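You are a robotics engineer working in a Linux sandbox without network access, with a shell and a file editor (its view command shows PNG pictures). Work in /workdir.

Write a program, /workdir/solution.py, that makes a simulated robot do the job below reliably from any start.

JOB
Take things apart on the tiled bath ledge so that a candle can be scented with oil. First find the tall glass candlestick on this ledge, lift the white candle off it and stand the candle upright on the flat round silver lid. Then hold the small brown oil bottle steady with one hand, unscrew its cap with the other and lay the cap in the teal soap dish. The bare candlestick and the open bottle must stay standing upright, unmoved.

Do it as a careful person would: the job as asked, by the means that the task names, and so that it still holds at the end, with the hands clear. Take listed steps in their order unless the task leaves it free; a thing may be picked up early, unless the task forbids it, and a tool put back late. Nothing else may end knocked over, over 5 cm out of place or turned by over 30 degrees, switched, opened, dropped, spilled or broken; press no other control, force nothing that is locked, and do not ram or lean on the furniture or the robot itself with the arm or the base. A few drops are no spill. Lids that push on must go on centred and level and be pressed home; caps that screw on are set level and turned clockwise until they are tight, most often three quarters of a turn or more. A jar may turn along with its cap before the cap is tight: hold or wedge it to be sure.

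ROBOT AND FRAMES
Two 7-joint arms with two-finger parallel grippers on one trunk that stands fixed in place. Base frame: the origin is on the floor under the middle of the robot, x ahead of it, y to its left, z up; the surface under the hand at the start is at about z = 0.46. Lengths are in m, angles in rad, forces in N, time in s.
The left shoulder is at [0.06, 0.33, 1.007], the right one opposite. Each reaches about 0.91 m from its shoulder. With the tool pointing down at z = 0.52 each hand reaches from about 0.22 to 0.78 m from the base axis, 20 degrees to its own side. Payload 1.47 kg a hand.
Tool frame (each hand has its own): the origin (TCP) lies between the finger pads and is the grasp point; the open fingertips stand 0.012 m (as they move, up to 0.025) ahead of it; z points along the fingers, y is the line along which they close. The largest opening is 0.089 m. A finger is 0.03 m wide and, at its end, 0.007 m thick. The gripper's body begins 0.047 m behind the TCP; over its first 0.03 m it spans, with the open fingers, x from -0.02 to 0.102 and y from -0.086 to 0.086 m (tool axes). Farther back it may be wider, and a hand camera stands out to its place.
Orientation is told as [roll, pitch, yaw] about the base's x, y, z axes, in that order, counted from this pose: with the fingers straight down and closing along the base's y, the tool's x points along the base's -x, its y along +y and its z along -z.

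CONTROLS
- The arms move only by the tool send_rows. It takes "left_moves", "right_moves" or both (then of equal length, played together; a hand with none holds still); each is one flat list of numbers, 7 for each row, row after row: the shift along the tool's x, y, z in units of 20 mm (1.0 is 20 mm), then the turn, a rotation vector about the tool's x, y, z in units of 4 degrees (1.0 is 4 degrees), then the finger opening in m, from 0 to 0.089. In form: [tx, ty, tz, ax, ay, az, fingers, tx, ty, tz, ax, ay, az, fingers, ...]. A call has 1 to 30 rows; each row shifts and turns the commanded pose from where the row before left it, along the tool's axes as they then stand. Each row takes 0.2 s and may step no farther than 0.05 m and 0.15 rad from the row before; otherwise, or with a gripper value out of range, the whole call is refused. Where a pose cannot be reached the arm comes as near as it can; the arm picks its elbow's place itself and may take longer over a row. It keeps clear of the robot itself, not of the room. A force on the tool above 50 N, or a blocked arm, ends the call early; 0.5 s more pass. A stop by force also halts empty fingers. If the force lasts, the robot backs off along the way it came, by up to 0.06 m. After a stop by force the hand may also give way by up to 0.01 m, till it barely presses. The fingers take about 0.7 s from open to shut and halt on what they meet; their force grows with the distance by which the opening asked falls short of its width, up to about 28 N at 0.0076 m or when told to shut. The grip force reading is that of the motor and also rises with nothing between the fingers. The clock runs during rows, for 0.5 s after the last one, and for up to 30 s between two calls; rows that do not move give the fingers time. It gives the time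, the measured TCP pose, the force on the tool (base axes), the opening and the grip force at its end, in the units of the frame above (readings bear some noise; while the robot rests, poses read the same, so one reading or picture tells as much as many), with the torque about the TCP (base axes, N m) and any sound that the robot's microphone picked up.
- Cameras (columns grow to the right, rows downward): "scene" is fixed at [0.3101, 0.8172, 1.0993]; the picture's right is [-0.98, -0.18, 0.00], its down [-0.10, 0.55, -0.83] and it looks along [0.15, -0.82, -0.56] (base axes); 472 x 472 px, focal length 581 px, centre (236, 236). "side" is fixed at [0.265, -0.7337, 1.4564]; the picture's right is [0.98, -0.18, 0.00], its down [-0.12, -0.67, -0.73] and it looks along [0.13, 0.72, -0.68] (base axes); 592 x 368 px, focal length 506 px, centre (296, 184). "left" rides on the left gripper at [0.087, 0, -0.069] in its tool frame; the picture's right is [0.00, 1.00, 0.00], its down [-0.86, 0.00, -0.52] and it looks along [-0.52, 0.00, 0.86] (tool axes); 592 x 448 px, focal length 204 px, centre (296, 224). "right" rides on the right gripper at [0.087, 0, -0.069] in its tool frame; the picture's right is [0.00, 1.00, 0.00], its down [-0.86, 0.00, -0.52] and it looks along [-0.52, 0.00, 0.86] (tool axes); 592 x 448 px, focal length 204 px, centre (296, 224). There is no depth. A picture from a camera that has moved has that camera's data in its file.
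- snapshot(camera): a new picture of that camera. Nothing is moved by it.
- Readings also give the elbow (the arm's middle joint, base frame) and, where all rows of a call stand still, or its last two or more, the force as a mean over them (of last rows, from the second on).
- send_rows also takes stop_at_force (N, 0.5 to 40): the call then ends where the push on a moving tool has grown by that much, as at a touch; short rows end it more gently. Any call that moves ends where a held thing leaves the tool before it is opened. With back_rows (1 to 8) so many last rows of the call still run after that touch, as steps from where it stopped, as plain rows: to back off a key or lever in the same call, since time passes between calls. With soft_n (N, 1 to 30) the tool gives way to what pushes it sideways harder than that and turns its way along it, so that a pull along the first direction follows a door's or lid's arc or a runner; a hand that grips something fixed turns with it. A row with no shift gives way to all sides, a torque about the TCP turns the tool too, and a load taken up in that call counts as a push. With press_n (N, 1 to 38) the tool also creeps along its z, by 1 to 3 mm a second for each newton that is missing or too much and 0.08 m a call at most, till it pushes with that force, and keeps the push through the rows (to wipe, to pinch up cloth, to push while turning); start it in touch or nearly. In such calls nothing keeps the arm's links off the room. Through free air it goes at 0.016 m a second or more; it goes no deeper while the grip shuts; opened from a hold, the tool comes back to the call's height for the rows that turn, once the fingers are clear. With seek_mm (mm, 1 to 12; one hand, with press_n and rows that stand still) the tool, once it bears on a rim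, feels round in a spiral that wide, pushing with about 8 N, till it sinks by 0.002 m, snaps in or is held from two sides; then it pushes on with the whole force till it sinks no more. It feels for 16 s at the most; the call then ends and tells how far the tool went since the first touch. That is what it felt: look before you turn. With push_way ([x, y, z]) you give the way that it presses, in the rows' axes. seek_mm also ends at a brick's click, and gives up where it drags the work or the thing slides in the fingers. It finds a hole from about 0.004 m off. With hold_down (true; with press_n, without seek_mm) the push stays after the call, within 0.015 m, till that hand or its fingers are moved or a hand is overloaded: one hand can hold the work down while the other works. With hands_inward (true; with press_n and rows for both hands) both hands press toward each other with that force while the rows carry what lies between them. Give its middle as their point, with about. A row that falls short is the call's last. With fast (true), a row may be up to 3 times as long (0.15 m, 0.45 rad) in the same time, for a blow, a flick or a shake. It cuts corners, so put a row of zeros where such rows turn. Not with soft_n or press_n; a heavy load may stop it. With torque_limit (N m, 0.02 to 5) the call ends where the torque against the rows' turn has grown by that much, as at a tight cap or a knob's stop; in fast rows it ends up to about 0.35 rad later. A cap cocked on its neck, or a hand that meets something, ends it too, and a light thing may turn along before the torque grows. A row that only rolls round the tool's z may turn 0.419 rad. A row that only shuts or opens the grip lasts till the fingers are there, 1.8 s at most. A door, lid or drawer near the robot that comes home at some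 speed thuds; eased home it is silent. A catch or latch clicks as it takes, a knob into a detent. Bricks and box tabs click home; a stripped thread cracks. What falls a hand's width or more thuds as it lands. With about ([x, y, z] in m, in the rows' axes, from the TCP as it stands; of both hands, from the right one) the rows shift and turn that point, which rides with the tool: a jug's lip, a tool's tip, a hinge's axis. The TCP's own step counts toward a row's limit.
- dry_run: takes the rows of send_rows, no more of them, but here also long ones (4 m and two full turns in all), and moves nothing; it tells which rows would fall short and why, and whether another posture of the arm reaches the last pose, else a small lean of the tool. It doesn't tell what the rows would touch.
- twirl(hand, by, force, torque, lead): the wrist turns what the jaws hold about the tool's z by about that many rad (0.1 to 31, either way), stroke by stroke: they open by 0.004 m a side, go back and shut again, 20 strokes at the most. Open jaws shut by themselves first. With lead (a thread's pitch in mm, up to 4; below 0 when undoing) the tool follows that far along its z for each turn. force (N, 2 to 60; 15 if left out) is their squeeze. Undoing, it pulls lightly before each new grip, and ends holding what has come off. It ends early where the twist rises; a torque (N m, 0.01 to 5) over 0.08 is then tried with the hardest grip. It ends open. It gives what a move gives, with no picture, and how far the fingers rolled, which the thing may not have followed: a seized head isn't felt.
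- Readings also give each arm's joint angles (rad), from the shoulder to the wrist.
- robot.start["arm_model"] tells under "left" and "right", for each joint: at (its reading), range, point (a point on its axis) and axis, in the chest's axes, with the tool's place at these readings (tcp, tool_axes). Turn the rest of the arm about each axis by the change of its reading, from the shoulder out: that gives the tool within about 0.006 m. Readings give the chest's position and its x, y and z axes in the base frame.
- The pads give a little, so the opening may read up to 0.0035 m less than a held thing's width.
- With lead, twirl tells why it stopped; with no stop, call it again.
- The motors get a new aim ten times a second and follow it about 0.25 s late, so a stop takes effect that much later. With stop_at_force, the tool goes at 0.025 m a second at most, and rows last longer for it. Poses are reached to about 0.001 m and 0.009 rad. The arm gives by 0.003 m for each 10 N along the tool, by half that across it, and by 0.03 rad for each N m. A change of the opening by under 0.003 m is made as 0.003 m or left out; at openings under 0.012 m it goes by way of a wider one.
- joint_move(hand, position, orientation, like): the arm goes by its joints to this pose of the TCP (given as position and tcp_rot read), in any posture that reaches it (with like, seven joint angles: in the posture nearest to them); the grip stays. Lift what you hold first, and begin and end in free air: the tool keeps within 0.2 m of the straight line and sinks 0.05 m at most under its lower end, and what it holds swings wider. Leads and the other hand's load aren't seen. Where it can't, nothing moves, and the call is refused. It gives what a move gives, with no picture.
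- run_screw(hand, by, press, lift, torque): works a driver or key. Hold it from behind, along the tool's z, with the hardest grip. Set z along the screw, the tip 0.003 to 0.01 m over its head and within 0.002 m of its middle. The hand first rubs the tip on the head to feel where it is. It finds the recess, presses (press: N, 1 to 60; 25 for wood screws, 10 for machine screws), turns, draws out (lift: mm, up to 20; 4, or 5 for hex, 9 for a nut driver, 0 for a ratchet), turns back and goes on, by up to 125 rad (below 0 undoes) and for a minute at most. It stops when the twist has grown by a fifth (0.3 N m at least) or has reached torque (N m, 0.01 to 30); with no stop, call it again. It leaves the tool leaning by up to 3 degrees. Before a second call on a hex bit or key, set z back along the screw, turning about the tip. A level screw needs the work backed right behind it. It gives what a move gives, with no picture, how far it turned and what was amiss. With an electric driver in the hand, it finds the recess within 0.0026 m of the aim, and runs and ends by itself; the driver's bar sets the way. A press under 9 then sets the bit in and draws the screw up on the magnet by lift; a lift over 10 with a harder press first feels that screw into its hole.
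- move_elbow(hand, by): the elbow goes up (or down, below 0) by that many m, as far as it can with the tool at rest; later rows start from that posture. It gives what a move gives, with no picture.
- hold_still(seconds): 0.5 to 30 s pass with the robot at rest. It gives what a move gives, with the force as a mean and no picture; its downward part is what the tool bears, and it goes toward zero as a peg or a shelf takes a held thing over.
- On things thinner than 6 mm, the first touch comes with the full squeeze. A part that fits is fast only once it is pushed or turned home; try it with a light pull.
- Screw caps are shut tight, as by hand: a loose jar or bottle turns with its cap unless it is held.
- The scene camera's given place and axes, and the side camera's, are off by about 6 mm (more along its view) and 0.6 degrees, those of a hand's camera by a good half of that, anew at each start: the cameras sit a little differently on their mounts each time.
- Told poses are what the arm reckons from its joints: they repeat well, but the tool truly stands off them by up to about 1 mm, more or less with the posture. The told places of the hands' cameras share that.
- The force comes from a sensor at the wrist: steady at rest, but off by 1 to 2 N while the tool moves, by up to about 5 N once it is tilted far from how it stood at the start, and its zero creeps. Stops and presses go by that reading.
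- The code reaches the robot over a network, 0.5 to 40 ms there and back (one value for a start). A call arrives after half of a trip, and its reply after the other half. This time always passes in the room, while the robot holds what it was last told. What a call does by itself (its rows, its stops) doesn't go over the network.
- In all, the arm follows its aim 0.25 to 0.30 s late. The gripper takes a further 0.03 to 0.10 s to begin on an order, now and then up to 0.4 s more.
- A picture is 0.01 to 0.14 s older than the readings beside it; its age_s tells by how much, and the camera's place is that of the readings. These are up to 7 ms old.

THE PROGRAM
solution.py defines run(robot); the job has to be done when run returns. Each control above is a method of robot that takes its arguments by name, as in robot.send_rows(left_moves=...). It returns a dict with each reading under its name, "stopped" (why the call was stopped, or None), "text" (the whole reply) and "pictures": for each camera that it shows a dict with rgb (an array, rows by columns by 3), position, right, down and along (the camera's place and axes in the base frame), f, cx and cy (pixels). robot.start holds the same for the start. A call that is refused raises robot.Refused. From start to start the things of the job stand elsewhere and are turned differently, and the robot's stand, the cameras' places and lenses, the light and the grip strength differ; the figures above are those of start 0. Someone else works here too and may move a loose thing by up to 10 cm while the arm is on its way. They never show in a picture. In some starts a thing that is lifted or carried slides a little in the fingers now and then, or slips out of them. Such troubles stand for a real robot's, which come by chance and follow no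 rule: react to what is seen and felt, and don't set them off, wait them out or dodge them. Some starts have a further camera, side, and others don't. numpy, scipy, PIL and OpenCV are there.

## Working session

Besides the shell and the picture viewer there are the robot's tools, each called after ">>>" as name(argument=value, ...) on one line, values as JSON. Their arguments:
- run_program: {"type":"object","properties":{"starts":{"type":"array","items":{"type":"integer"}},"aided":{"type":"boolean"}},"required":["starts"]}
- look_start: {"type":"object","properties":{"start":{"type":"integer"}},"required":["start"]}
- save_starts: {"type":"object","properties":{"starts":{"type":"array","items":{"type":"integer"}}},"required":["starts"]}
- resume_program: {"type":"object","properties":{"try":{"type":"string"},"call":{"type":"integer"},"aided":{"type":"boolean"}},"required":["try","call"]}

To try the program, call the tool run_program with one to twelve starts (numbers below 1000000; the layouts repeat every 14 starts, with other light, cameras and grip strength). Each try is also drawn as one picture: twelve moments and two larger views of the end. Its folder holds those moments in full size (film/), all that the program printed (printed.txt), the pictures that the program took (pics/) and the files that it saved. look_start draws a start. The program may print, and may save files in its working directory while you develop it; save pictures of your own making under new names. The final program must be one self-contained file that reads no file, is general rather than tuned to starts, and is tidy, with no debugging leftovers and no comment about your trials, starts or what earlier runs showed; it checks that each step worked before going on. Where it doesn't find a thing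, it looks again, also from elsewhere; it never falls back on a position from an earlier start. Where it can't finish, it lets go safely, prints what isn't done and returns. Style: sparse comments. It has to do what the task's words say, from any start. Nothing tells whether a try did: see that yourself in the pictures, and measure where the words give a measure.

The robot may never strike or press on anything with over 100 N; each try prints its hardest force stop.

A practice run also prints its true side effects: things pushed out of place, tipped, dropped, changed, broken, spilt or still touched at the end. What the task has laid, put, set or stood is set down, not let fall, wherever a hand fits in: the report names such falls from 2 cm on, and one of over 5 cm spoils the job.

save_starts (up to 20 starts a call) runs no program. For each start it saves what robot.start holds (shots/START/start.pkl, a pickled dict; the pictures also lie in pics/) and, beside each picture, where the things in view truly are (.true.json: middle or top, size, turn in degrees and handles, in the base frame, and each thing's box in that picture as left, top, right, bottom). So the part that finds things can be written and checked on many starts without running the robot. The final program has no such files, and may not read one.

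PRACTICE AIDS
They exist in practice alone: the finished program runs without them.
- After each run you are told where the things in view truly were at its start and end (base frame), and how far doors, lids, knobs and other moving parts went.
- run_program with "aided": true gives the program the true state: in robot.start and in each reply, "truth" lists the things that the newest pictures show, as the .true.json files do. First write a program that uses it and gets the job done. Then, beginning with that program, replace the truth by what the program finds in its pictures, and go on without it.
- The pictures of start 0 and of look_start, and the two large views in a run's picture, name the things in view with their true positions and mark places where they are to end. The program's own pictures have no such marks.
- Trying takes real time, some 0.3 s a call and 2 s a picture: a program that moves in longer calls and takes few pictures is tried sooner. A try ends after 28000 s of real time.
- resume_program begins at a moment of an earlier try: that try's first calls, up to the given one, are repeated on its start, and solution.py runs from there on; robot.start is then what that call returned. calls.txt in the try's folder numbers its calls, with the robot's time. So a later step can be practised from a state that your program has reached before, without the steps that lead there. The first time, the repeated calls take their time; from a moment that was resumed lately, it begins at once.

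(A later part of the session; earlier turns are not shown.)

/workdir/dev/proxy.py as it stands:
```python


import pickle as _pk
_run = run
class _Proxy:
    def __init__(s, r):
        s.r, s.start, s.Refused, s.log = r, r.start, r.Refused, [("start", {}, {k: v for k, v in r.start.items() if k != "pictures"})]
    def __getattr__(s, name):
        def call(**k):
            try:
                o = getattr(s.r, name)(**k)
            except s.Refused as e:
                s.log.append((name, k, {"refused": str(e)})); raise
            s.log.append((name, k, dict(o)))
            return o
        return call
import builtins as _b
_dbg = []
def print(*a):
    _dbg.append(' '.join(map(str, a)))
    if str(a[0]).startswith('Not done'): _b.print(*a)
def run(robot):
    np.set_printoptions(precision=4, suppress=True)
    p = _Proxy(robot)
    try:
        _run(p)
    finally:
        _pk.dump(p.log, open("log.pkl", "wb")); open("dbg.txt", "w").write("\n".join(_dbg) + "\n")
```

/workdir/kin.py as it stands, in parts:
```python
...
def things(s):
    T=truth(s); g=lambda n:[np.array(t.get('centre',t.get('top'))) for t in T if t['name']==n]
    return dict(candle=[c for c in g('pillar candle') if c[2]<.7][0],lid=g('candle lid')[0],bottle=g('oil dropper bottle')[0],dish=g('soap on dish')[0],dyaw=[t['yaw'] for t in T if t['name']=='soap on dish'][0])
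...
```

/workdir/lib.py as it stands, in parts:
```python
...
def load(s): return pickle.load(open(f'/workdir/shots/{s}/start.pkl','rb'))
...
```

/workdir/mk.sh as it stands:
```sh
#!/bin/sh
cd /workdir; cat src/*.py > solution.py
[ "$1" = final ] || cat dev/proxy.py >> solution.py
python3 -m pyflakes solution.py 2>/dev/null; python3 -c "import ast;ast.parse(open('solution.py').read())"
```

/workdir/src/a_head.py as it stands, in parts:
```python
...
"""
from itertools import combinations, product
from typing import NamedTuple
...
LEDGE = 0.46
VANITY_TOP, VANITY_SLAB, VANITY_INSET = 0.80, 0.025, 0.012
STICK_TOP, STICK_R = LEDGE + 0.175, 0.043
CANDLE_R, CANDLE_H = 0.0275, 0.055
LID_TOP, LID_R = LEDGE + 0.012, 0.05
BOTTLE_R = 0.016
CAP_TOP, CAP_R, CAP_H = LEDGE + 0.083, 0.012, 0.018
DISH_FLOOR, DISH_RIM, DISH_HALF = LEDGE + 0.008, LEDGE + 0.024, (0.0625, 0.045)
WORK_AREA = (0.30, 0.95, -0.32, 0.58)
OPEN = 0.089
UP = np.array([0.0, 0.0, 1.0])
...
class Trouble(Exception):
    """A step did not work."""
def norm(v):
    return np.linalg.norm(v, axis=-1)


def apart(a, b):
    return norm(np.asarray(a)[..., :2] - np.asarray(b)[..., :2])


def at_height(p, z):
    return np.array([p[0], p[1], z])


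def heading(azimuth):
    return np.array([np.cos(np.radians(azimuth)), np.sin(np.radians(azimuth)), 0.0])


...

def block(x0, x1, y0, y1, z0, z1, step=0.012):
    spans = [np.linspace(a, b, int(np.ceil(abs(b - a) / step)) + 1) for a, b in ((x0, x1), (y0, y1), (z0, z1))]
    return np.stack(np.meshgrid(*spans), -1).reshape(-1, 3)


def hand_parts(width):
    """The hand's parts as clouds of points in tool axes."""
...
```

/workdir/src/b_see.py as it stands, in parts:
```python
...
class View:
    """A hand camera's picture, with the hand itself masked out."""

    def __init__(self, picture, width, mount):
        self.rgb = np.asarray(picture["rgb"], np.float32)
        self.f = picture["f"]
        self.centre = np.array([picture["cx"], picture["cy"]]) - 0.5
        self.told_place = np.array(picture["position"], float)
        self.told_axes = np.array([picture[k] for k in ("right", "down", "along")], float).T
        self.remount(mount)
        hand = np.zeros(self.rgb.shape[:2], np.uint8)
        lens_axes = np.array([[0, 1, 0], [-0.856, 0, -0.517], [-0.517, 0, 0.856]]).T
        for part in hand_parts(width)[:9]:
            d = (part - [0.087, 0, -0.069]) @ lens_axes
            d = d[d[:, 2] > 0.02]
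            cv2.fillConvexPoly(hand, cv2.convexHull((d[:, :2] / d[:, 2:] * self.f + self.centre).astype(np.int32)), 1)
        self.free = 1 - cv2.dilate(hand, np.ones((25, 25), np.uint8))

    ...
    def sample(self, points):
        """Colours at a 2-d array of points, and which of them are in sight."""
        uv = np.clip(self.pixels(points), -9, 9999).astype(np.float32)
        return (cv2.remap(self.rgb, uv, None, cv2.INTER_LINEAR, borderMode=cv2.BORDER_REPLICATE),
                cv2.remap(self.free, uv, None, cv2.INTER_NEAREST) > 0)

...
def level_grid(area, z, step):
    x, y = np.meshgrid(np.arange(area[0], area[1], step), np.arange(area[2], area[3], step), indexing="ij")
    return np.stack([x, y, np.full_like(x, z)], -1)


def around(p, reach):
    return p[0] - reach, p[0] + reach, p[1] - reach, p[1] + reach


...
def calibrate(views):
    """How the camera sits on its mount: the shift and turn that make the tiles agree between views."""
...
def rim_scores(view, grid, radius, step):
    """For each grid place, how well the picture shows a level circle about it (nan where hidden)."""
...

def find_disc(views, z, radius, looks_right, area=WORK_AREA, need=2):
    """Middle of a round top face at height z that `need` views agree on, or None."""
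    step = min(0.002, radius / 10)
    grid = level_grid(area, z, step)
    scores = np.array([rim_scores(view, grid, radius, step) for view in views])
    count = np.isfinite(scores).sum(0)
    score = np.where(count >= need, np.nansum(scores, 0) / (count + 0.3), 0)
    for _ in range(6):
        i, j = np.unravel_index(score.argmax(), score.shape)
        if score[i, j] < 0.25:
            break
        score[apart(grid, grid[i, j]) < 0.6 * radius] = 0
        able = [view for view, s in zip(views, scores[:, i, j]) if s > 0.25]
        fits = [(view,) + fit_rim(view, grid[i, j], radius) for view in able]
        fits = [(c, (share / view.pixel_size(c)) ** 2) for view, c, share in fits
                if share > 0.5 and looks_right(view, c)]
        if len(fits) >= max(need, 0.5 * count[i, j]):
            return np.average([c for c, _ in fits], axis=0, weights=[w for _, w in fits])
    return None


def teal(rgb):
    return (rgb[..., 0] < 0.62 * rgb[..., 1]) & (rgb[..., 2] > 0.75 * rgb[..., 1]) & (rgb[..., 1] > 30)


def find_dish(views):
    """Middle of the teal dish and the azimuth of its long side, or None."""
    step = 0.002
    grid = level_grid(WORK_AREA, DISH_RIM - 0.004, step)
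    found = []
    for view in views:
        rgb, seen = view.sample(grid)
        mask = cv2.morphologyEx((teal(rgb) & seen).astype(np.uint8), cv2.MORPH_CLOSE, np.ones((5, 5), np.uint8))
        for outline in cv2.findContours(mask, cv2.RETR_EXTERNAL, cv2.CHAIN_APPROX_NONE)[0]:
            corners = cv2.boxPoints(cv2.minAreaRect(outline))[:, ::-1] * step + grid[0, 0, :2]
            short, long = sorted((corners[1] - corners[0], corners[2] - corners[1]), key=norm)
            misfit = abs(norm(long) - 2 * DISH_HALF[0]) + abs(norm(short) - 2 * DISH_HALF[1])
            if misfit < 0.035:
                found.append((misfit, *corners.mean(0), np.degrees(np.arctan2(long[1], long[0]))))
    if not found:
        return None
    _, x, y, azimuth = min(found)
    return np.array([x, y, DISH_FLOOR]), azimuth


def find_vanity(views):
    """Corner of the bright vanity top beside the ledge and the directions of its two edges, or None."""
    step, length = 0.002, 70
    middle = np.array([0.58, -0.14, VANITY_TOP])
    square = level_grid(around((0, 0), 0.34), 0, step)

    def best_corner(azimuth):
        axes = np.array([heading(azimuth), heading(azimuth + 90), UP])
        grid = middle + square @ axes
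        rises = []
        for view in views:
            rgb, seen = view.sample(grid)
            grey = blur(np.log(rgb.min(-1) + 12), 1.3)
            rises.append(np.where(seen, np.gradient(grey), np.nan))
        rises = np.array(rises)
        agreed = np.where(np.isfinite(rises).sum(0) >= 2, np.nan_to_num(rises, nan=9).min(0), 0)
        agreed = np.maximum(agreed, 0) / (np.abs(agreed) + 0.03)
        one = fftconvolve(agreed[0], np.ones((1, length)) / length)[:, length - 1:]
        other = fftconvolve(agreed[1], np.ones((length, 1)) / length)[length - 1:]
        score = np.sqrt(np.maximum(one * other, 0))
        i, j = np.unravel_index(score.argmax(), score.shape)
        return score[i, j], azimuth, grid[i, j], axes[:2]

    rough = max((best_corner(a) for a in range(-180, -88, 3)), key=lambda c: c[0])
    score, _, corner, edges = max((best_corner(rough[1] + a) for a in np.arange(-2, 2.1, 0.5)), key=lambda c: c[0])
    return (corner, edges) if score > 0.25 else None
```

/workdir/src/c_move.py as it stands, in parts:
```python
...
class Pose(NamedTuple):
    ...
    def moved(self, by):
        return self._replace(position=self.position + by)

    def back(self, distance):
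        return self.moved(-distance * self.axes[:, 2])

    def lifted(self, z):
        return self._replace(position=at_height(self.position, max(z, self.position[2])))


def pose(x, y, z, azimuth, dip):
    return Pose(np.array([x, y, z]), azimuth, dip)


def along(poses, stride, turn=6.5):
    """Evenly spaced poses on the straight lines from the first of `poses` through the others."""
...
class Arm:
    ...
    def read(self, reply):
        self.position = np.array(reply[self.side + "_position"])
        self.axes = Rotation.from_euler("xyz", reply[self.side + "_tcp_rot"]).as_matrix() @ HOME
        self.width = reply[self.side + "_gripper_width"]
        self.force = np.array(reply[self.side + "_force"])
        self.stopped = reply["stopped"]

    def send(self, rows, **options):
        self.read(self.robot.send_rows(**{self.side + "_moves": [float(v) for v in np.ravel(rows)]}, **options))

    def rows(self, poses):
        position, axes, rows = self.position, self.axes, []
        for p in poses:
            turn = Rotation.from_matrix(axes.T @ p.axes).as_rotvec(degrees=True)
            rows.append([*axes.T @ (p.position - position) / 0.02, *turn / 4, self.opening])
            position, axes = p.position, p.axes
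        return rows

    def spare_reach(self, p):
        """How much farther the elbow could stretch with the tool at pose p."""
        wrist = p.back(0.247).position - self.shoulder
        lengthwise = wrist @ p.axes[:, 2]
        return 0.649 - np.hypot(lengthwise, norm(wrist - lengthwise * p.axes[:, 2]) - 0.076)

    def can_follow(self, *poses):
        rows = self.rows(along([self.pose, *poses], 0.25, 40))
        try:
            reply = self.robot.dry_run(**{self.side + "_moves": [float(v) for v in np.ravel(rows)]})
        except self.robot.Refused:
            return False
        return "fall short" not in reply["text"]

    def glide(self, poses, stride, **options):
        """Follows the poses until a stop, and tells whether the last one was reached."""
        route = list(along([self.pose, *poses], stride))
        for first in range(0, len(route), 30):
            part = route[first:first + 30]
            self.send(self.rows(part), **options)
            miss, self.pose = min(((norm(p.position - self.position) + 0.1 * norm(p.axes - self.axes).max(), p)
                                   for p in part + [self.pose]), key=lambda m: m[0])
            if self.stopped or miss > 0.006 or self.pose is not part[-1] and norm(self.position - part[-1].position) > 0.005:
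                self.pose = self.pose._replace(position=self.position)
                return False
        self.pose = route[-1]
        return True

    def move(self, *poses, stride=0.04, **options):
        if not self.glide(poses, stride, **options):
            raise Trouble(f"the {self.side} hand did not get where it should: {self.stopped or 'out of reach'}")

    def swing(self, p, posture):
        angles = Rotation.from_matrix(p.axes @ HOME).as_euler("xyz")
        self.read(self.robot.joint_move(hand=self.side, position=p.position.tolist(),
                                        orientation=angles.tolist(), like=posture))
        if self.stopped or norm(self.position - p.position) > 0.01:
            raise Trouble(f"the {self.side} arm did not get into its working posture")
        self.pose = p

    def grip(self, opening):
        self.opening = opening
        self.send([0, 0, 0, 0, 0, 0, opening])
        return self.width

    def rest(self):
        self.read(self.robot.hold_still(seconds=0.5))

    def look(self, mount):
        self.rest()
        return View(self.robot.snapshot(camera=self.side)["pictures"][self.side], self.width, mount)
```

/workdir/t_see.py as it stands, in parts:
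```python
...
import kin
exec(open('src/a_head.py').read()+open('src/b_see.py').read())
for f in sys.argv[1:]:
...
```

```bash
cd /workdir; python3 - <<'E'
import re
s=open('src/a_head.py').read()
i=s.index('def block(')
s=s[:i]+'''def hand_boxes(width):
    """The hand's parts as boxes in tool axes: x, y and z, each from and to."""
    widths = [0, 0.034, 0.07, OPEN]
    tip = np.interp(width, widths, [0.025, 0.025, 0.019, 0.012])
    ky = np.interp(width, widths, [0.055, 0.069, 0.082, 0.087])
    kz = np.interp(width, widths, [-0.044, -0.048, -0.060, -0.070])
    y = width / 2
    finger = [(-0.016, 0.016, y, y + 0.008, tip - 0.04, tip),
              (-0.015, 0.015, y, y + 0.017, tip - 0.055, tip - 0.008),
              (-0.008, 0.008, y + 0.01, ky, kz - 0.012, kz + 0.01),
              (-0.008, 0.008, y + 0.01, (ky + y + 0.02) / 2, kz, kz + 0.025)]
    other_finger = [(x0, x1, -y1, -y0, z0, z1) for x0, x1, y0, y1, z0, z1 in finger]
    body = [(-0.022, 0.030, -0.051, 0.051, -0.090, -0.047),
            (-0.035, 0.037, -0.047, 0.047, -0.155, -0.090),
            (-0.056, -0.033, -0.018, 0.018, -0.120, -0.083),
            (-0.035, 0.035, -0.035, 0.045, -0.290, -0.155)]
    camera = [(0.030, 0.080, -0.008, 0.008, -0.125, -0.085), (0.076, 0.108, -0.014, 0.014, -0.102, -0.068)]
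    return np.reshape(finger + other_finger + body + camera, (-1, 3, 2))


def box_points(box, step=0.012):
    spans = [np.linspace(a, b, int(np.ceil((b - a) / step)) + 1) for a, b in box]
    points = np.stack(np.meshgrid(*spans), -1).reshape(-1, 3)
    return points[(points[..., None] == box).any((1, 2))]


@lru_cache
def hand_points(width):
    return np.concatenate([box_points(box) for box in hand_boxes(width)])


def box_gap(*outside):
    """Distance to a box or cylinder, from how far points lie outside each of its faces."""
    d = np.stack(np.broadcast_arrays(*outside), -1)
    return norm(np.maximum(d, 0)) + np.minimum(d.max(-1), 0)
'''
s=s.replace('from itertools import','from functools import lru_cache\nfrom itertools import')
open('src/a_head.py','w').write(s)

s=open('src/b_see.py').read()
s=s.replace('''        for part in hand_parts(width)[:9]:
            d = (part - [0.087, 0, -0.069]) @ lens_axes''','''        for part in [box_points(box) for box in hand_boxes(width)[:9]] + list(held):
            d = (part - [0.087, 0, -0.069]) @ lens_axes''')
s=s.replace('def __init__(self, picture, width, mount):','def __init__(self, picture, width, mount, held=()):')
s=s.replace('"""A hand camera\'s picture, with the hand itself masked out."""','"""A hand camera\'s picture, with the hand and what it holds masked out."""')
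s=s.replace('np.ones((25, 25), np.uint8)','np.ones((17, 17), np.uint8)')
s=s.replace('''def find_disc(views, z, radius, looks_right, area=WORK_AREA, need=2):
    """Middle of a round top face at height z that `need` views agree on, or None."""
    step = min(0.002, radius / 10)
    grid = level_grid(area, z, step)
    scores = np.array([rim_scores(view, grid, radius, step) for view in views])
    count = np.isfinite(scores).sum(0)
    score = np.where(count >= need, np.nansum(scores, 0) / (count + 0.3), 0)
''','''def find_disc(views, z, radius, looks_right, near=None, within=np.inf):
    """Middle of a round top face at height z that the views agree on, or None."""
    step, need = min(0.002, radius / 10), min(len(views), 2)
    grid = level_grid(WORK_AREA if near is None else around(near, within + radius + 0.01), z, step)
    scores = np.array([rim_scores(view, grid, radius, step) for view in views])
    count = np.isfinite(scores).sum(0)
    score = np.where(count >= need, np.nansum(scores, 0) / (count + 0.3), 0)
    if near is not None:
        score[apart(grid, near) > within] = 0
''')
s=s.replace('''            if misfit < 0.035:''','''            if misfit < 0.035 and cv2.erode(seen.astype(np.uint8), None)[outline[:, 0, 1], outline[:, 0, 0]].all():''')
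s=s.replace('''def find_vanity(views):''','''def dish_colours(view, centre, azimuth):
    """Which of the places in sight on the dish's floor are teal."""
    floor = level_grid((-0.045, 0.046, -0.028, 0.029), 0, 0.002) @ [heading(azimuth), heading(azimuth + 90), UP]
    rgb, seen = view.sample(centre + floor)
    return teal(rgb)[seen]


def find_vanity(views):''')
open('src/b_see.py','w').write(s)

s=open('src/c_move.py').read()
a=s.index('    def rows(self'); b=s.index('    def spare_reach')
s=s[:a]+'''    def rows(self, poses, loaded=False):
        """Rows from where the tool is or, if a load bends the arm, from where it was told to be."""
        position, axes = (self.pose.position, self.pose.axes) if loaded else (self.position, self.axes)
        rows = []
        for p in poses:
            turn = Rotation.from_matrix(axes.T @ p.axes).as_rotvec(degrees=True)
            rows += [*axes.T @ (p.position - position) / 0.02, *turn / 4, self.opening]
            position, axes = p.position, p.axes
        return {self.side + "_moves": [float(v) for v in rows]}

'''+s[b:]
a=s.index('    def send(self'); b=s.index('    def rows(self')
s=s[:a]+s[b:]
a=s.index('    def can_follow'); b=s.index('    def swing')
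s=s[:a]+'''    def can_follow(self, *poses):
        try:
            reply = self.robot.dry_run(**self.rows(along([self.pose, *poses], 0.2, 30)))
        except self.robot.Refused:
            return False
        return "fall short" not in reply["text"]

    def miss(self, p):
        return norm(p.position - self.position) + 0.1 * norm(p.axes - self.axes).max()

    def glide(self, *poses, stride=0.04, loaded=False, **options):
        """Follows the poses until a stop, and tells whether the last one was reached."""
        route = list(along([self.pose, *poses], stride))
        for first in range(0, len(route), 30):
            part = route[first:first + 30]
            self.read(self.robot.send_rows(**self.rows(part, loaded), **options))
            if self.stopped or self.miss(part[-1]) > 0.008:
                self.pose = min([self.pose] + part, key=self.miss)._replace(position=self.position)
                return False
            self.pose = part[-1]
        return True

    def move(self, *poses, **options):
        if not self.glide(*poses, **options):
            raise Trouble(f"the {self.side} hand did not get where it should: {self.stopped or 'out of reach'}")

'''+s[b:]
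a=s.index('    def grip(self')
s=s[:a]+'''    def grip(self, opening):
        self.opening = opening
        self.read(self.robot.send_rows(**self.rows([self.pose], loaded=True)))
        return self.width

    def rest(self):
        self.read(self.robot.hold_still(seconds=0.5))
        return self.force

    def picture(self):
        self.rest()
        return self.robot.snapshot(camera=self.side)["pictures"][self.side]
'''
open('src/c_move.py','w').write(s)
E
cat > src/d_job.py <<'E'


# ---------------------------------------------------------------- planning

CANDLE_GRIP, CANDLE_OPENING = 0.040, 0.076
BOTTLE_OPENING, CAP_OPENING = 0.060, 0.036
TRAVEL = 0.78


def candle_grasp(top, azimuth, dip):
    return Pose(top + UP * (CANDLE_GRIP - CANDLE_H), azimuth, dip)


def bottle_grasp(top, azimuth):
    return Pose(at_height(top, LEDGE + 0.034), azimuth, 16).back(0.014)


def cap_grasp(top, azimuth, dip):
    return Pose(top + UP * (0.016 * abs(np.cos(np.radians(dip))) - 0.003), azimuth, dip).back(0.013)


@lru_cache
def gap_between_hands(turn, dip):
    """Gap between the hand on the bottle and the hand on its cap, turned so far against it."""
    top = UP * CAP_TOP
    holding, turning = bottle_grasp(top, 0), cap_grasp(top, turn, dip)
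    points = (turning.position + hand_points(CAP_OPENING) @ turning.axes.T - holding.position) @ holding.axes
    points = points[points[:, 0] > 0.05]
    return min(box_gap(*np.maximum(box[:, 0] - points, points - box[:, 1]).T).min() for box in hand_boxes(0.032)[8:])


class Room:
    """Where the things were last seen: the middles of their tops, and the vanity's corner."""

    def __init__(self):
        self.stick = self.candle = self.lid = self.bottle = self.dish = None
        self.dish_azimuth = self.vanity = None

    def cylinders(self):
        return {"stick": [(STICK_R, LEDGE, LEDGE + 0.025), (0.024, LEDGE, STICK_TOP),
                          (STICK_R, STICK_TOP - 0.025, STICK_TOP)],
                "candle": [(CANDLE_R, self.candle[2] - CANDLE_H, self.candle[2] + 0.007)],
                "lid": [(LID_R, LEDGE, LID_TOP)],
                "bottle": [(BOTTLE_R, LEDGE, CAP_TOP)],
                "dish": [(0.06, LEDGE, DISH_RIM)]}

    def clearance(self, poses, opening, but=()):
        """Least gap between a hand at these poses and the things around it."""
        points = np.concatenate([p.position + hand_points(opening) @ p.axes.T for p in poses])
        z = points[:, 2]
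        corner, edges = self.vanity
        side, front = -edges @ (points - corner).T
        gaps = [box_gap(side, front, z - VANITY_TOP, VANITY_TOP - VANITY_SLAB - z),
                box_gap(side + VANITY_INSET, front + VANITY_INSET, z - VANITY_TOP)]
        for name, parts in self.cylinders().items():
            if name not in but:
                distance = apart(points, getattr(self, name))
                gaps += [box_gap(distance - radius, low - z, z - high) for radius, low, high in parts]
        return min(gap.min() for gap in gaps)

    def merit(self, arm, poses, opening, but=()):
        """Above zero where the arm reaches the poses and touches nothing; more for more room."""
        spare = min(arm.spare_reach(p) for p in poses)
        if spare < 0.009:
            return -1.0
        gap = self.clearance(poses, opening, but)
        return gap if gap <= 0 else min(gap, 0.025) + 0.2 * min(gap, 0.06) + 0.25 * min(spare, 0.04)


def best(options, feasible, what):
    """The best rated of (merit, bias, choice) options that is feasible."""
    ranked = sorted((o for o in options if o[0] > 0), key=lambda o: -o[0] - o[1])
    for _, _, choice in ranked[:25]:
        if feasible(choice):
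            print("plan", what, _, choice)
            return choice
    raise Trouble(f"found no clear way to {what}")


# ---------------------------------------------------------------- the job

SURVEY = [pose(0.56, 0.20, 0.86, -135, 90), pose(0.60, 0.02, 1.00, -100, 70), pose(0.44, 0.24, 1.00, -15, 50),
          pose(0.47, 0.03, 0.94, 5, 55), pose(0.62, 0.12, 0.84, -40, 90)]
LEFT_POSTURE = [0.25, 0.3, 0.0, 2.0, 0.0, 0.85, -2.1]
RIGHT_POSTURE = [0.45, 0.2, 0.1, 2.2, -2.85, 0.9, 2.85]
DISCS = {"candle": (CANDLE_R, looks_like_candle), "lid": (LID_R, looks_like_lid), "bottle": (CAP_R, looks_like_cap)}


class Job:
    def __init__(self, robot):
        self.left, self.right = Arm(robot, "left"), Arm(robot, "right")
        self.room = Room()
        self.mount = np.zeros(6)
        self.held = None

    def look(self):
        left, held = self.left, []
        if self.held == "candle":
            rim = CANDLE_R * np.array([heading(a) for a in range(0, 360, 20)])
            held = [np.concatenate([rim + UP * (CANDLE_H - CANDLE_GRIP), rim - UP * CANDLE_GRIP]) @ left.axes]
        return View(left.picture(), left.width, self.mount, held)

    def travel(self, p, height=TRAVEL, stride=0.04):
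        self.left.move(self.left.pose.lifted(height), p.lifted(height), p, stride=stride)

    def survey(self):
        room = self.room
        self.right.move(self.right.pose.lifted(1.0), pose(0.52, -0.40, 1.05, -180, 90))
        self.left.move(self.left.pose.lifted(0.9))
        self.left.swing(SURVEY[0], LEFT_POSTURE)
        views = [self.look()]
        for p in SURVEY[1:]:
            self.left.move(p)
            views.append(self.look())
        self.mount = calibrate(views)
        room.candle = room.stick = find_disc(views, STICK_TOP + CANDLE_H, *DISCS["candle"])
        room.lid = find_disc(views, LID_TOP, *DISCS["lid"])
        room.bottle = find_disc(views, CAP_TOP, *DISCS["bottle"])
        room.dish, room.dish_azimuth = find_dish(views)
        room.vanity = find_vanity(views)

    def note(self, name, place):
        setattr(self.room, name, place)
        if name == "candle" and place[2] > STICK_TOP:
            self.room.stick = place

    def still_there(self, name, within=0.012):
        """Looks whether a round thing stands where it was, and if so notes its place more exactly."""
        before = getattr(self.room, name)
        found = find_disc([self.look()], before[2], *DISCS[name], before, within)
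        print("still_there", name, before, found)
        if found is not None:
            self.note(name, found)
        return found is not None

    def views_of(self, place):
        dip = self.left.pose.dip if self.held else 70
        views = []
        for azimuth in (-55, -25, 5):
            self.travel(Pose(place, azimuth, dip).back(0.24).lifted(0.84))
            views.append(self.look())
        return views

    def search(self, name):
        before = getattr(self.room, name)
        found = find_disc(self.views_of(before), before[2], *DISCS[name], before, 0.2)
        print("search", name, before, found)
        if found is None:
            raise Trouble(f"lost sight of the {name}")
        self.note(name, found)

    def carry(self, *poses, stride=0.025):
        self.left.move(*poses, stride=stride)

    def set_down(self, p, opening):
        left = self.left
        if left.glide(p.moved(0.014 * UP), stride=0.004, stop_at_force=4):
            left.glide(p.moved(-0.02 * UP), stride=0.0012, stop_at_force=3)
        print("touch", left.stopped and left.stopped[:16], left.position - p.position, left.force)
        left.grip(opening)
        self.held = None

    # ------------------------------------------------------------ candle

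    def lid_options(self, dip):
        for azimuth in range(-70, 31, 5):
            p = Pose(self.room.lid + UP * CANDLE_GRIP, azimuth, dip)
            peek = p.moved(0.03 * UP - np.interp(dip, [30, 50], [0.115, 0.08]) * heading(azimuth))
            merit = self.room.merit(self.left, [p, p.back(0.09), p.moved(0.03 * UP), peek], CANDLE_OPENING,
                                    ("lid", "candle"))
            yield merit, -0.00005 * abs(azimuth + 20), (peek, p)

    def plan_candle(self):
        options = []
        for dip in range(30, 66, 5):
            at_lid = max(merit for merit, _, _ in self.lid_options(dip))
            for azimuth in range(-110, 21, 5):
                p = candle_grasp(self.room.candle, azimuth, dip)
                here = self.room.merit(self.left, [p, p.back(0.05), p.moved(0.015 * UP)], CANDLE_OPENING,
                                       ("candle", "stick"))
                bias = 0.1 * (here + at_lid) - 0.0001 * abs(dip - 48) - 0.00004 * abs(azimuth + 40)
                options.append((min(here, at_lid), bias, p))
        return best(options, lambda p: self.left.can_follow(p.back(0.11).lifted(TRAVEL), p.back(0.11), p,
                                                            p.moved(0.015 * UP)), "the candle")

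    def take_candle(self):
        left, room = self.left, self.room
        left.opening = CANDLE_OPENING
        for _ in range(4):
            p = self.plan_candle()
            self.travel(p.back(0.11))
            for standoff in (0.055, 0.0, None):
                if not self.still_there("candle"):
                    break
                if standoff is None:
                    print("candle width", left.grip(0))
                    self.held = "candle"
                    self.carry(left.pose.moved(0.015 * UP), stride=0.008)
                    self.carry(left.pose.back(0.08))
                    return
                p = candle_grasp(room.candle, p.azimuth, p.dip)
                left.move(p.back(standoff), stride=0.015)
            left.move(p.back(0.11), stride=0.02)
            self.search("candle")
        raise Trouble("could not take hold of the candle")

    def set_candle(self):
        left, room = self.left, self.room
        for _ in range(4):
            peek, p = best(self.lid_options(left.pose.dip), lambda c: left.can_follow(c[0].lifted(0.72), *c), "the lid")
            self.carry(left.pose.lifted(0.72), peek.lifted(0.72), peek.lifted(0.6).moved(-0.04 * heading(p.azimuth)))
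            if self.still_there("lid"):
                self.carry(peek)
                if self.still_there("lid"):
                    p = p._replace(position=room.lid + UP * CANDLE_GRIP)
                    self.carry(p.moved(0.03 * UP))
                    self.set_down(p, CANDLE_OPENING)
                    left.move(p.back(0.09), stride=0.015)
                    room.candle = room.lid + UP * CANDLE_H
                    self.still_there("candle")
                    self.still_there("lid")
                    return
            self.search("lid")
        raise Trouble("could not get the candle over the lid")

    # ------------------------------------------------------------ bottle

    def plan_bottle(self):
        """The right hand's grasp, and the left hand's dip and the azimuths between which it turns the cap."""
        room, options = self.room, []
        turning = {(azimuth, dip): room.merit(self.left, [p, p.back(0.05)], CAP_OPENING, ("bottle",))
                   for azimuth, dip in product(range(-70, 131, 5), (90, 100, 110))
                   for p in [cap_grasp(room.bottle, azimuth, dip)]}
        for azimuth in range(-10, 61, 5):
            p = bottle_grasp(room.bottle, azimuth)
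            way_in = [p] + [p.back(0.06).moved(h * UP) for h in np.arange(0, 0.2, 0.03)]
            holding = room.merit(self.right, way_in, BOTTLE_OPENING, ("bottle",))
            for dip, stroke, middle in product((90, 100, 110), (60, 40, 30), range(-40, 51, 5)):
                turns = range(middle - stroke // 2, middle + stroke // 2 + 1, 5)
                between = min(gap_between_hands(turn, dip) for turn in turns)
                merits = [holding, min(turning.get((azimuth + turn, dip), -1) for turn in turns),
                          4 * (between - 0.005)]
                bias = (0.1 * np.minimum(merits, 0.04).sum() + 0.0002 * stroke - 0.0003 * (dip - 90)
                        - 0.0002 * abs(azimuth - 25) - 0.00002 * abs(middle))
                options.append((min(*merits, 0.03), bias, (azimuth, dip, azimuth + turns[0], azimuth + turns[-1])))

        @lru_cache
        def can_hold(azimuth):
            p = bottle_grasp(room.bottle, azimuth)
            return self.right.can_follow(p.back(0.06).lifted(0.76), p.back(0.06), p)

        def feasible(choice):
            azimuth, dip, first, last = choice
            p = cap_grasp(room.bottle, first, dip)
            return can_hold(azimuth) and self.left.can_follow(p.back(0.1), p, cap_grasp(room.bottle, last, dip))

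        return best(options, feasible, "the bottle")

    def hold_bottle(self):
        left, right, room = self.left, self.right, self.room
        self.travel(pose(0.52, 0.34, 0.82, -20, 90))
        right.move(pose(0.52, -0.15, 1.0, -180, 90))
        right.swing(pose(0.55, -0.03, 1.0, 25, -10), RIGHT_POSTURE)
        right.opening = BOTTLE_OPENING
        for _ in range(4):
            aside = Pose(at_height(room.bottle, 0.74) + 0.16 * heading(100), 0, 90)
            left.move(aside)
            if self.still_there("bottle"):
                azimuth, *self.stroke = self.plan_bottle()
                ready = bottle_grasp(room.bottle, azimuth).back(0.06)
                right.move(ready.lifted(0.76), ready, stride=0.03)
                left.move(Pose(at_height(room.bottle, 0.68) + 0.04 * heading(azimuth + 30), azimuth + 15, 90))
                if self.still_there("bottle"):
                    right.move(bottle_grasp(room.bottle, azimuth), stride=0.012)
                    if abs(right.grip(0) - 2 * BOTTLE_R) < 0.004:
                        return
                    right.grip(BOTTLE_OPENING)
                    right.move(ready, stride=0.015)
                left.move(aside)
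                right.move(ready.lifted(0.76), pose(0.55, -0.03, 1.0, 25, -10))
            self.search("bottle")
        raise Trouble("could not take hold of the bottle")

    def open_bottle(self):
        left, room = self.left, self.room
        dip, first, last = self.stroke
        left.opening = CAP_OPENING
        p = cap_grasp(room.bottle, first, dip)
        left.move(p.back(0.1), p.back(0.045), stride=0.02)
        self.still_there("bottle", 0.006)
        left.move(cap_grasp(room.bottle, first, dip), stride=0.01, stop_at_force=8)
        turned = 0
        while turned < 900:
            arc = [cap_grasp(room.bottle + UP * 0.003 * min(turned + a - first, 330) / 360, a, dip)
                   for a in range(first, last + 1, 5)]
            left.move(*[p._replace(position=at_height(p.position, arc[0].position[2]))
                        for p in arc[::-1] if p.azimuth <= left.pose.azimuth])
            print("cap width", left.grip(0), left.force)
            left.move(*arc[1:], loaded=True)
            turned += last - first
            forces = [left.force[2]]
            for lift in (0.0015, 0.004):
                left.move(arc[-1].moved(lift * UP), loaded=True)
                forces.append(left.rest()[2])
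            print("pull", turned, forces, left.force, left.width)
            if forces[2] - forces[1] > -1.2 and left.glide(arc[-1].moved(0.035 * UP), stride=0.004, loaded=True,
                                                           stop_at_force=4):
                self.held = "cap"
                self.look()
                return
            left.move(arc[-1], loaded=True)
            left.grip(CAP_OPENING)
        raise Trouble("the cap did not come off")

    def free_bottle(self):
        right = self.right
        right.grip(BOTTLE_OPENING)
        right.move(right.pose.back(0.06), stride=0.015)

    def lay_cap(self):
        left, room = self.left, self.room
        self.free_bottle()
        for _ in range(4):
            options = []
            for dip, azimuth in product((left.pose.dip, 90, 80, 70, 60), range(-40, 141, 15)):
                p = cap_grasp(room.dish + UP * CAP_H, azimuth, dip)
                merit = room.merit(left, [p, p.moved(0.05 * UP), p.moved(0.12 * UP)], CAP_OPENING, ("dish",))
                options.append((merit, -0.0004 * abs(dip - left.pose.dip) - 0.00002 * abs(azimuth - left.pose.azimuth), p))
            p = best(options, lambda p: left.can_follow(left.pose.lifted(0.62), p.lifted(0.62), p), "the dish")
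            self.carry(left.pose.lifted(0.62), p.lifted(0.62))
            found = find_dish([self.look()])
            print("dish", room.dish, found)
            if found is not None and apart(found[0], room.dish) < 0.015:
                room.dish, room.dish_azimuth = found
                p = cap_grasp(room.dish + UP * CAP_H, p.azimuth, p.dip)
                self.carry(p.moved(0.035 * UP))
                share = dish_colours(self.look(), room.dish, room.dish_azimuth).mean()
                print("teal", share)
                if share > 0.75:
                    self.set_down(p, CAP_OPENING)
                    left.move(left.pose.lifted(0.62), stride=0.02)
                    print("teal after", dish_colours(self.look(), room.dish, room.dish_azimuth).mean())
                    return
            elif found is None:
                found = find_dish(self.views_of(room.dish))
                if found is None:
                    raise Trouble("lost sight of the dish")
            room.dish, room.dish_azimuth = found
        raise Trouble("could not get the cap over the dish")

    def clear_hands(self):
        self.left.move(self.left.pose.lifted(TRAVEL), pose(0.50, 0.36, 0.84, -20, 90))
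        self.right.move(self.right.pose.lifted(0.80))
        self.look()


def run(robot):
    job = Job(robot)
    try:
        job.survey()
        job.take_candle()
        job.set_candle()
        job.hold_bottle()
        job.open_bottle()
        job.lay_cap()
        job.clear_hands()
    except (Trouble, robot.Refused) as trouble:
        print("Not done:", trouble)
E
cat > t_plan.py <<'E'
import glob,time,kin,lib
exec(''.join(open(f).read() for f in sorted(glob.glob('src/*.py'))))
class R:
    Refused=ValueError
    def dry_run(s,**k): return {'text':''}
def job(s):
    r=R(); r.start=lib.load(s); j=Job(r); t=kin.things(s); m=j.room
    m.candle=m.stick=at_height(t['candle'],.69); m.lid=at_height(t['lid'],LID_TOP); m.bottle=at_height(t['bottle'],CAP_TOP); m.dish=at_height(t['dish'],DISH_FLOOR); m.dish_azimuth=t['dyaw']
    m.vanity=(at_height(m.lid+[kin.c45*(.11-.305),kin.c45*(-.305-.11),0],.8),np.array([heading(-135),heading(-45)]))
    return j
if __name__=='__main__':
  for dip in(90,100,110): print(dip,[(a,round(gap_between_hands(a,dip)*1e3)) for a in range(0,91,10)])
  for s in range(14):
    j=job(s); t0=time.time(); j.plan_candle(); t1=time.time(); j.room.candle=j.room.lid+UP*CANDLE_H; az,dip,a,b=j.plan_bottle(); t2=time.time()
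    print(s,'  gap',round(j.room.clearance([cap_grasp(j.room.bottle,x,dip) for x in range(a,b+1,5)],CAP_OPENING,('bottle',)),4),'t %.1f %.1f'%(t1-t0,t2-t1))
E
python3 t_plan.py | sed 's/Pose(position=array//'
```

```text
90 [(0, 13), (10, 12), (20, 12), (30, 13), (40, 7), (50, 2), (60, -3), (70, -3), (80, -10), (90, -12)]
100 [(0, 29), (10, 28), (20, 27), (30, 27), (40, 20), (50, 12), (60, 4), (70, -1), (80, -2), (90, -11)]
110 [(0, 43), (10, 38), (20, 33), (30, 30), (40, 27), (50, 22), (60, 14), (70, 5), (80, 0), (90, -4)]
plan the candle 0.00845996158483372 ([ 0.533, -0.016,  0.675]), azimuth=-55, dip=45)
plan the bottle 0.02088039032610706 (30, 90, 0, 60)
0   gap 0.0456 t 1.0 0.5
plan the candle 0.0052327854930151445 ([ 0.604, -0.116,  0.675]), azimuth=-105, dip=40)
plan the bottle 0.022918972608369472 (25, 90, -5, 55)
1   gap 0.0895 t 1.0 0.4
plan the candle 0.0037061881332995797 ([ 0.648, -0.153,  0.675]), azimuth=-90, dip=35)
plan the bottle 0.022918972608369472 (25, 90, -5, 55)
2   gap 0.0748 t 1.0 0.4
plan the candle 0.008741901484414406 ([ 0.518, -0.035,  0.675]), azimuth=-40, dip=50)
plan the bottle 0.021093829585362302 (20, 90, -10, 50)
3   gap 0.0302 t 1.0 0.4
plan the candle 0.004342506818599753 ([ 0.661, -0.155,  0.675]), azimuth=-85, dip=30)
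plan the bottle 0.022918972608369472 (25, 90, -5, 55)
4   gap 0.0601 t 1.0 0.4
plan the candle 0.008816187773251933 ([0.619, 0.048, 0.675]), azimuth=-40, dip=45)
plan the bottle 0.002475649515666744 (45, 110, 75, 105)
5   gap 0.0086 t 1.0 0.4
plan the candle 0.0026710256063938813 ([ 0.69 , -0.198,  0.675]), azimuth=-70, dip=30)
plan the bottle 0.022918972608369472 (25, 90, -5, 55)
6   gap 0.0892 t 0.8 0.4
plan the candle 0.006777588942054591 ([ 0.597, -0.068,  0.675]), azimuth=-85, dip=40)
plan the bottle 0.022918972608369472 (25, 90, -5, 55)
7   gap 0.0687 t 1.0 0.4
plan the candle 0.008193521621748998 ([ 0.702, -0.041,  0.675]), azimuth=-55, dip=50)
plan the bottle 0.022918972608369472 (25, 90, -5, 55)
8   gap 0.0592 t 1.0 0.4
plan the candle 0.008277260030439292 ([ 0.737, -0.076,  0.675]), azimuth=-55, dip=45)
plan the bottle 0.014883006177373006 (60, 90, 30, 90)
9   gap 0.0513 t 0.9 0.4
plan the candle 0.008416613706747275 ([ 0.515, -0.029,  0.675]), azimuth=-40, dip=45)
plan the bottle 0.022918972608369472 (25, 90, -5, 55)
10   gap 0.0579 t 1.0 0.4
plan the candle 0.00889573500036536 ([ 0.555, -0.054,  0.675]), azimuth=-40, dip=45)
plan the bottle 0.015841651529653035 (10, 100, -5, 55)
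11   gap 0.017 t 1.0 0.4
plan the candle 0.004505305173577639 ([ 0.701, -0.133,  0.675]), azimuth=-65, dip=40)
plan the bottle 0.022918972608369472 (25, 90, -5, 55)
12   gap 0.0715 t 0.8 0.4
plan the candle 0.008795892330241976 ([ 0.515, -0.008,  0.675]), azimuth=-40, dip=50)
plan the bottle 0.022905010542704676 (25, 90, -5, 55)
13   gap 0.037 t 1.0 0.4
```

```bash
cd /workdir; python3 - <<'E'
from t_plan import *
for s in (7,8,9,12):
    j=job(s); print(s,[(a,round(j.right.spare_reach(bottle_grasp(j.room.bottle,a))*1e3)) for a in range(-10,71,10)])
E
./mk.sh
```

```text
7 [(-10, 25), (0, 50), (10, 68), (20, 81), (30, 87), (40, 89), (50, 88), (60, 84), (70, 74)]
8 [(-10, -24), (0, 3), (10, 24), (20, 39), (30, 48), (40, 51), (50, 51), (60, 49), (70, 42)]
9 [(-10, -13), (0, 12), (10, 31), (20, 43), (30, 49), (40, 50), (50, 50), (60, 46), (70, 37)]
12 [(-10, -5), (0, 17), (10, 34), (20, 43), (30, 47), (40, 47), (50, 46), (60, 40), (70, 28)]
```

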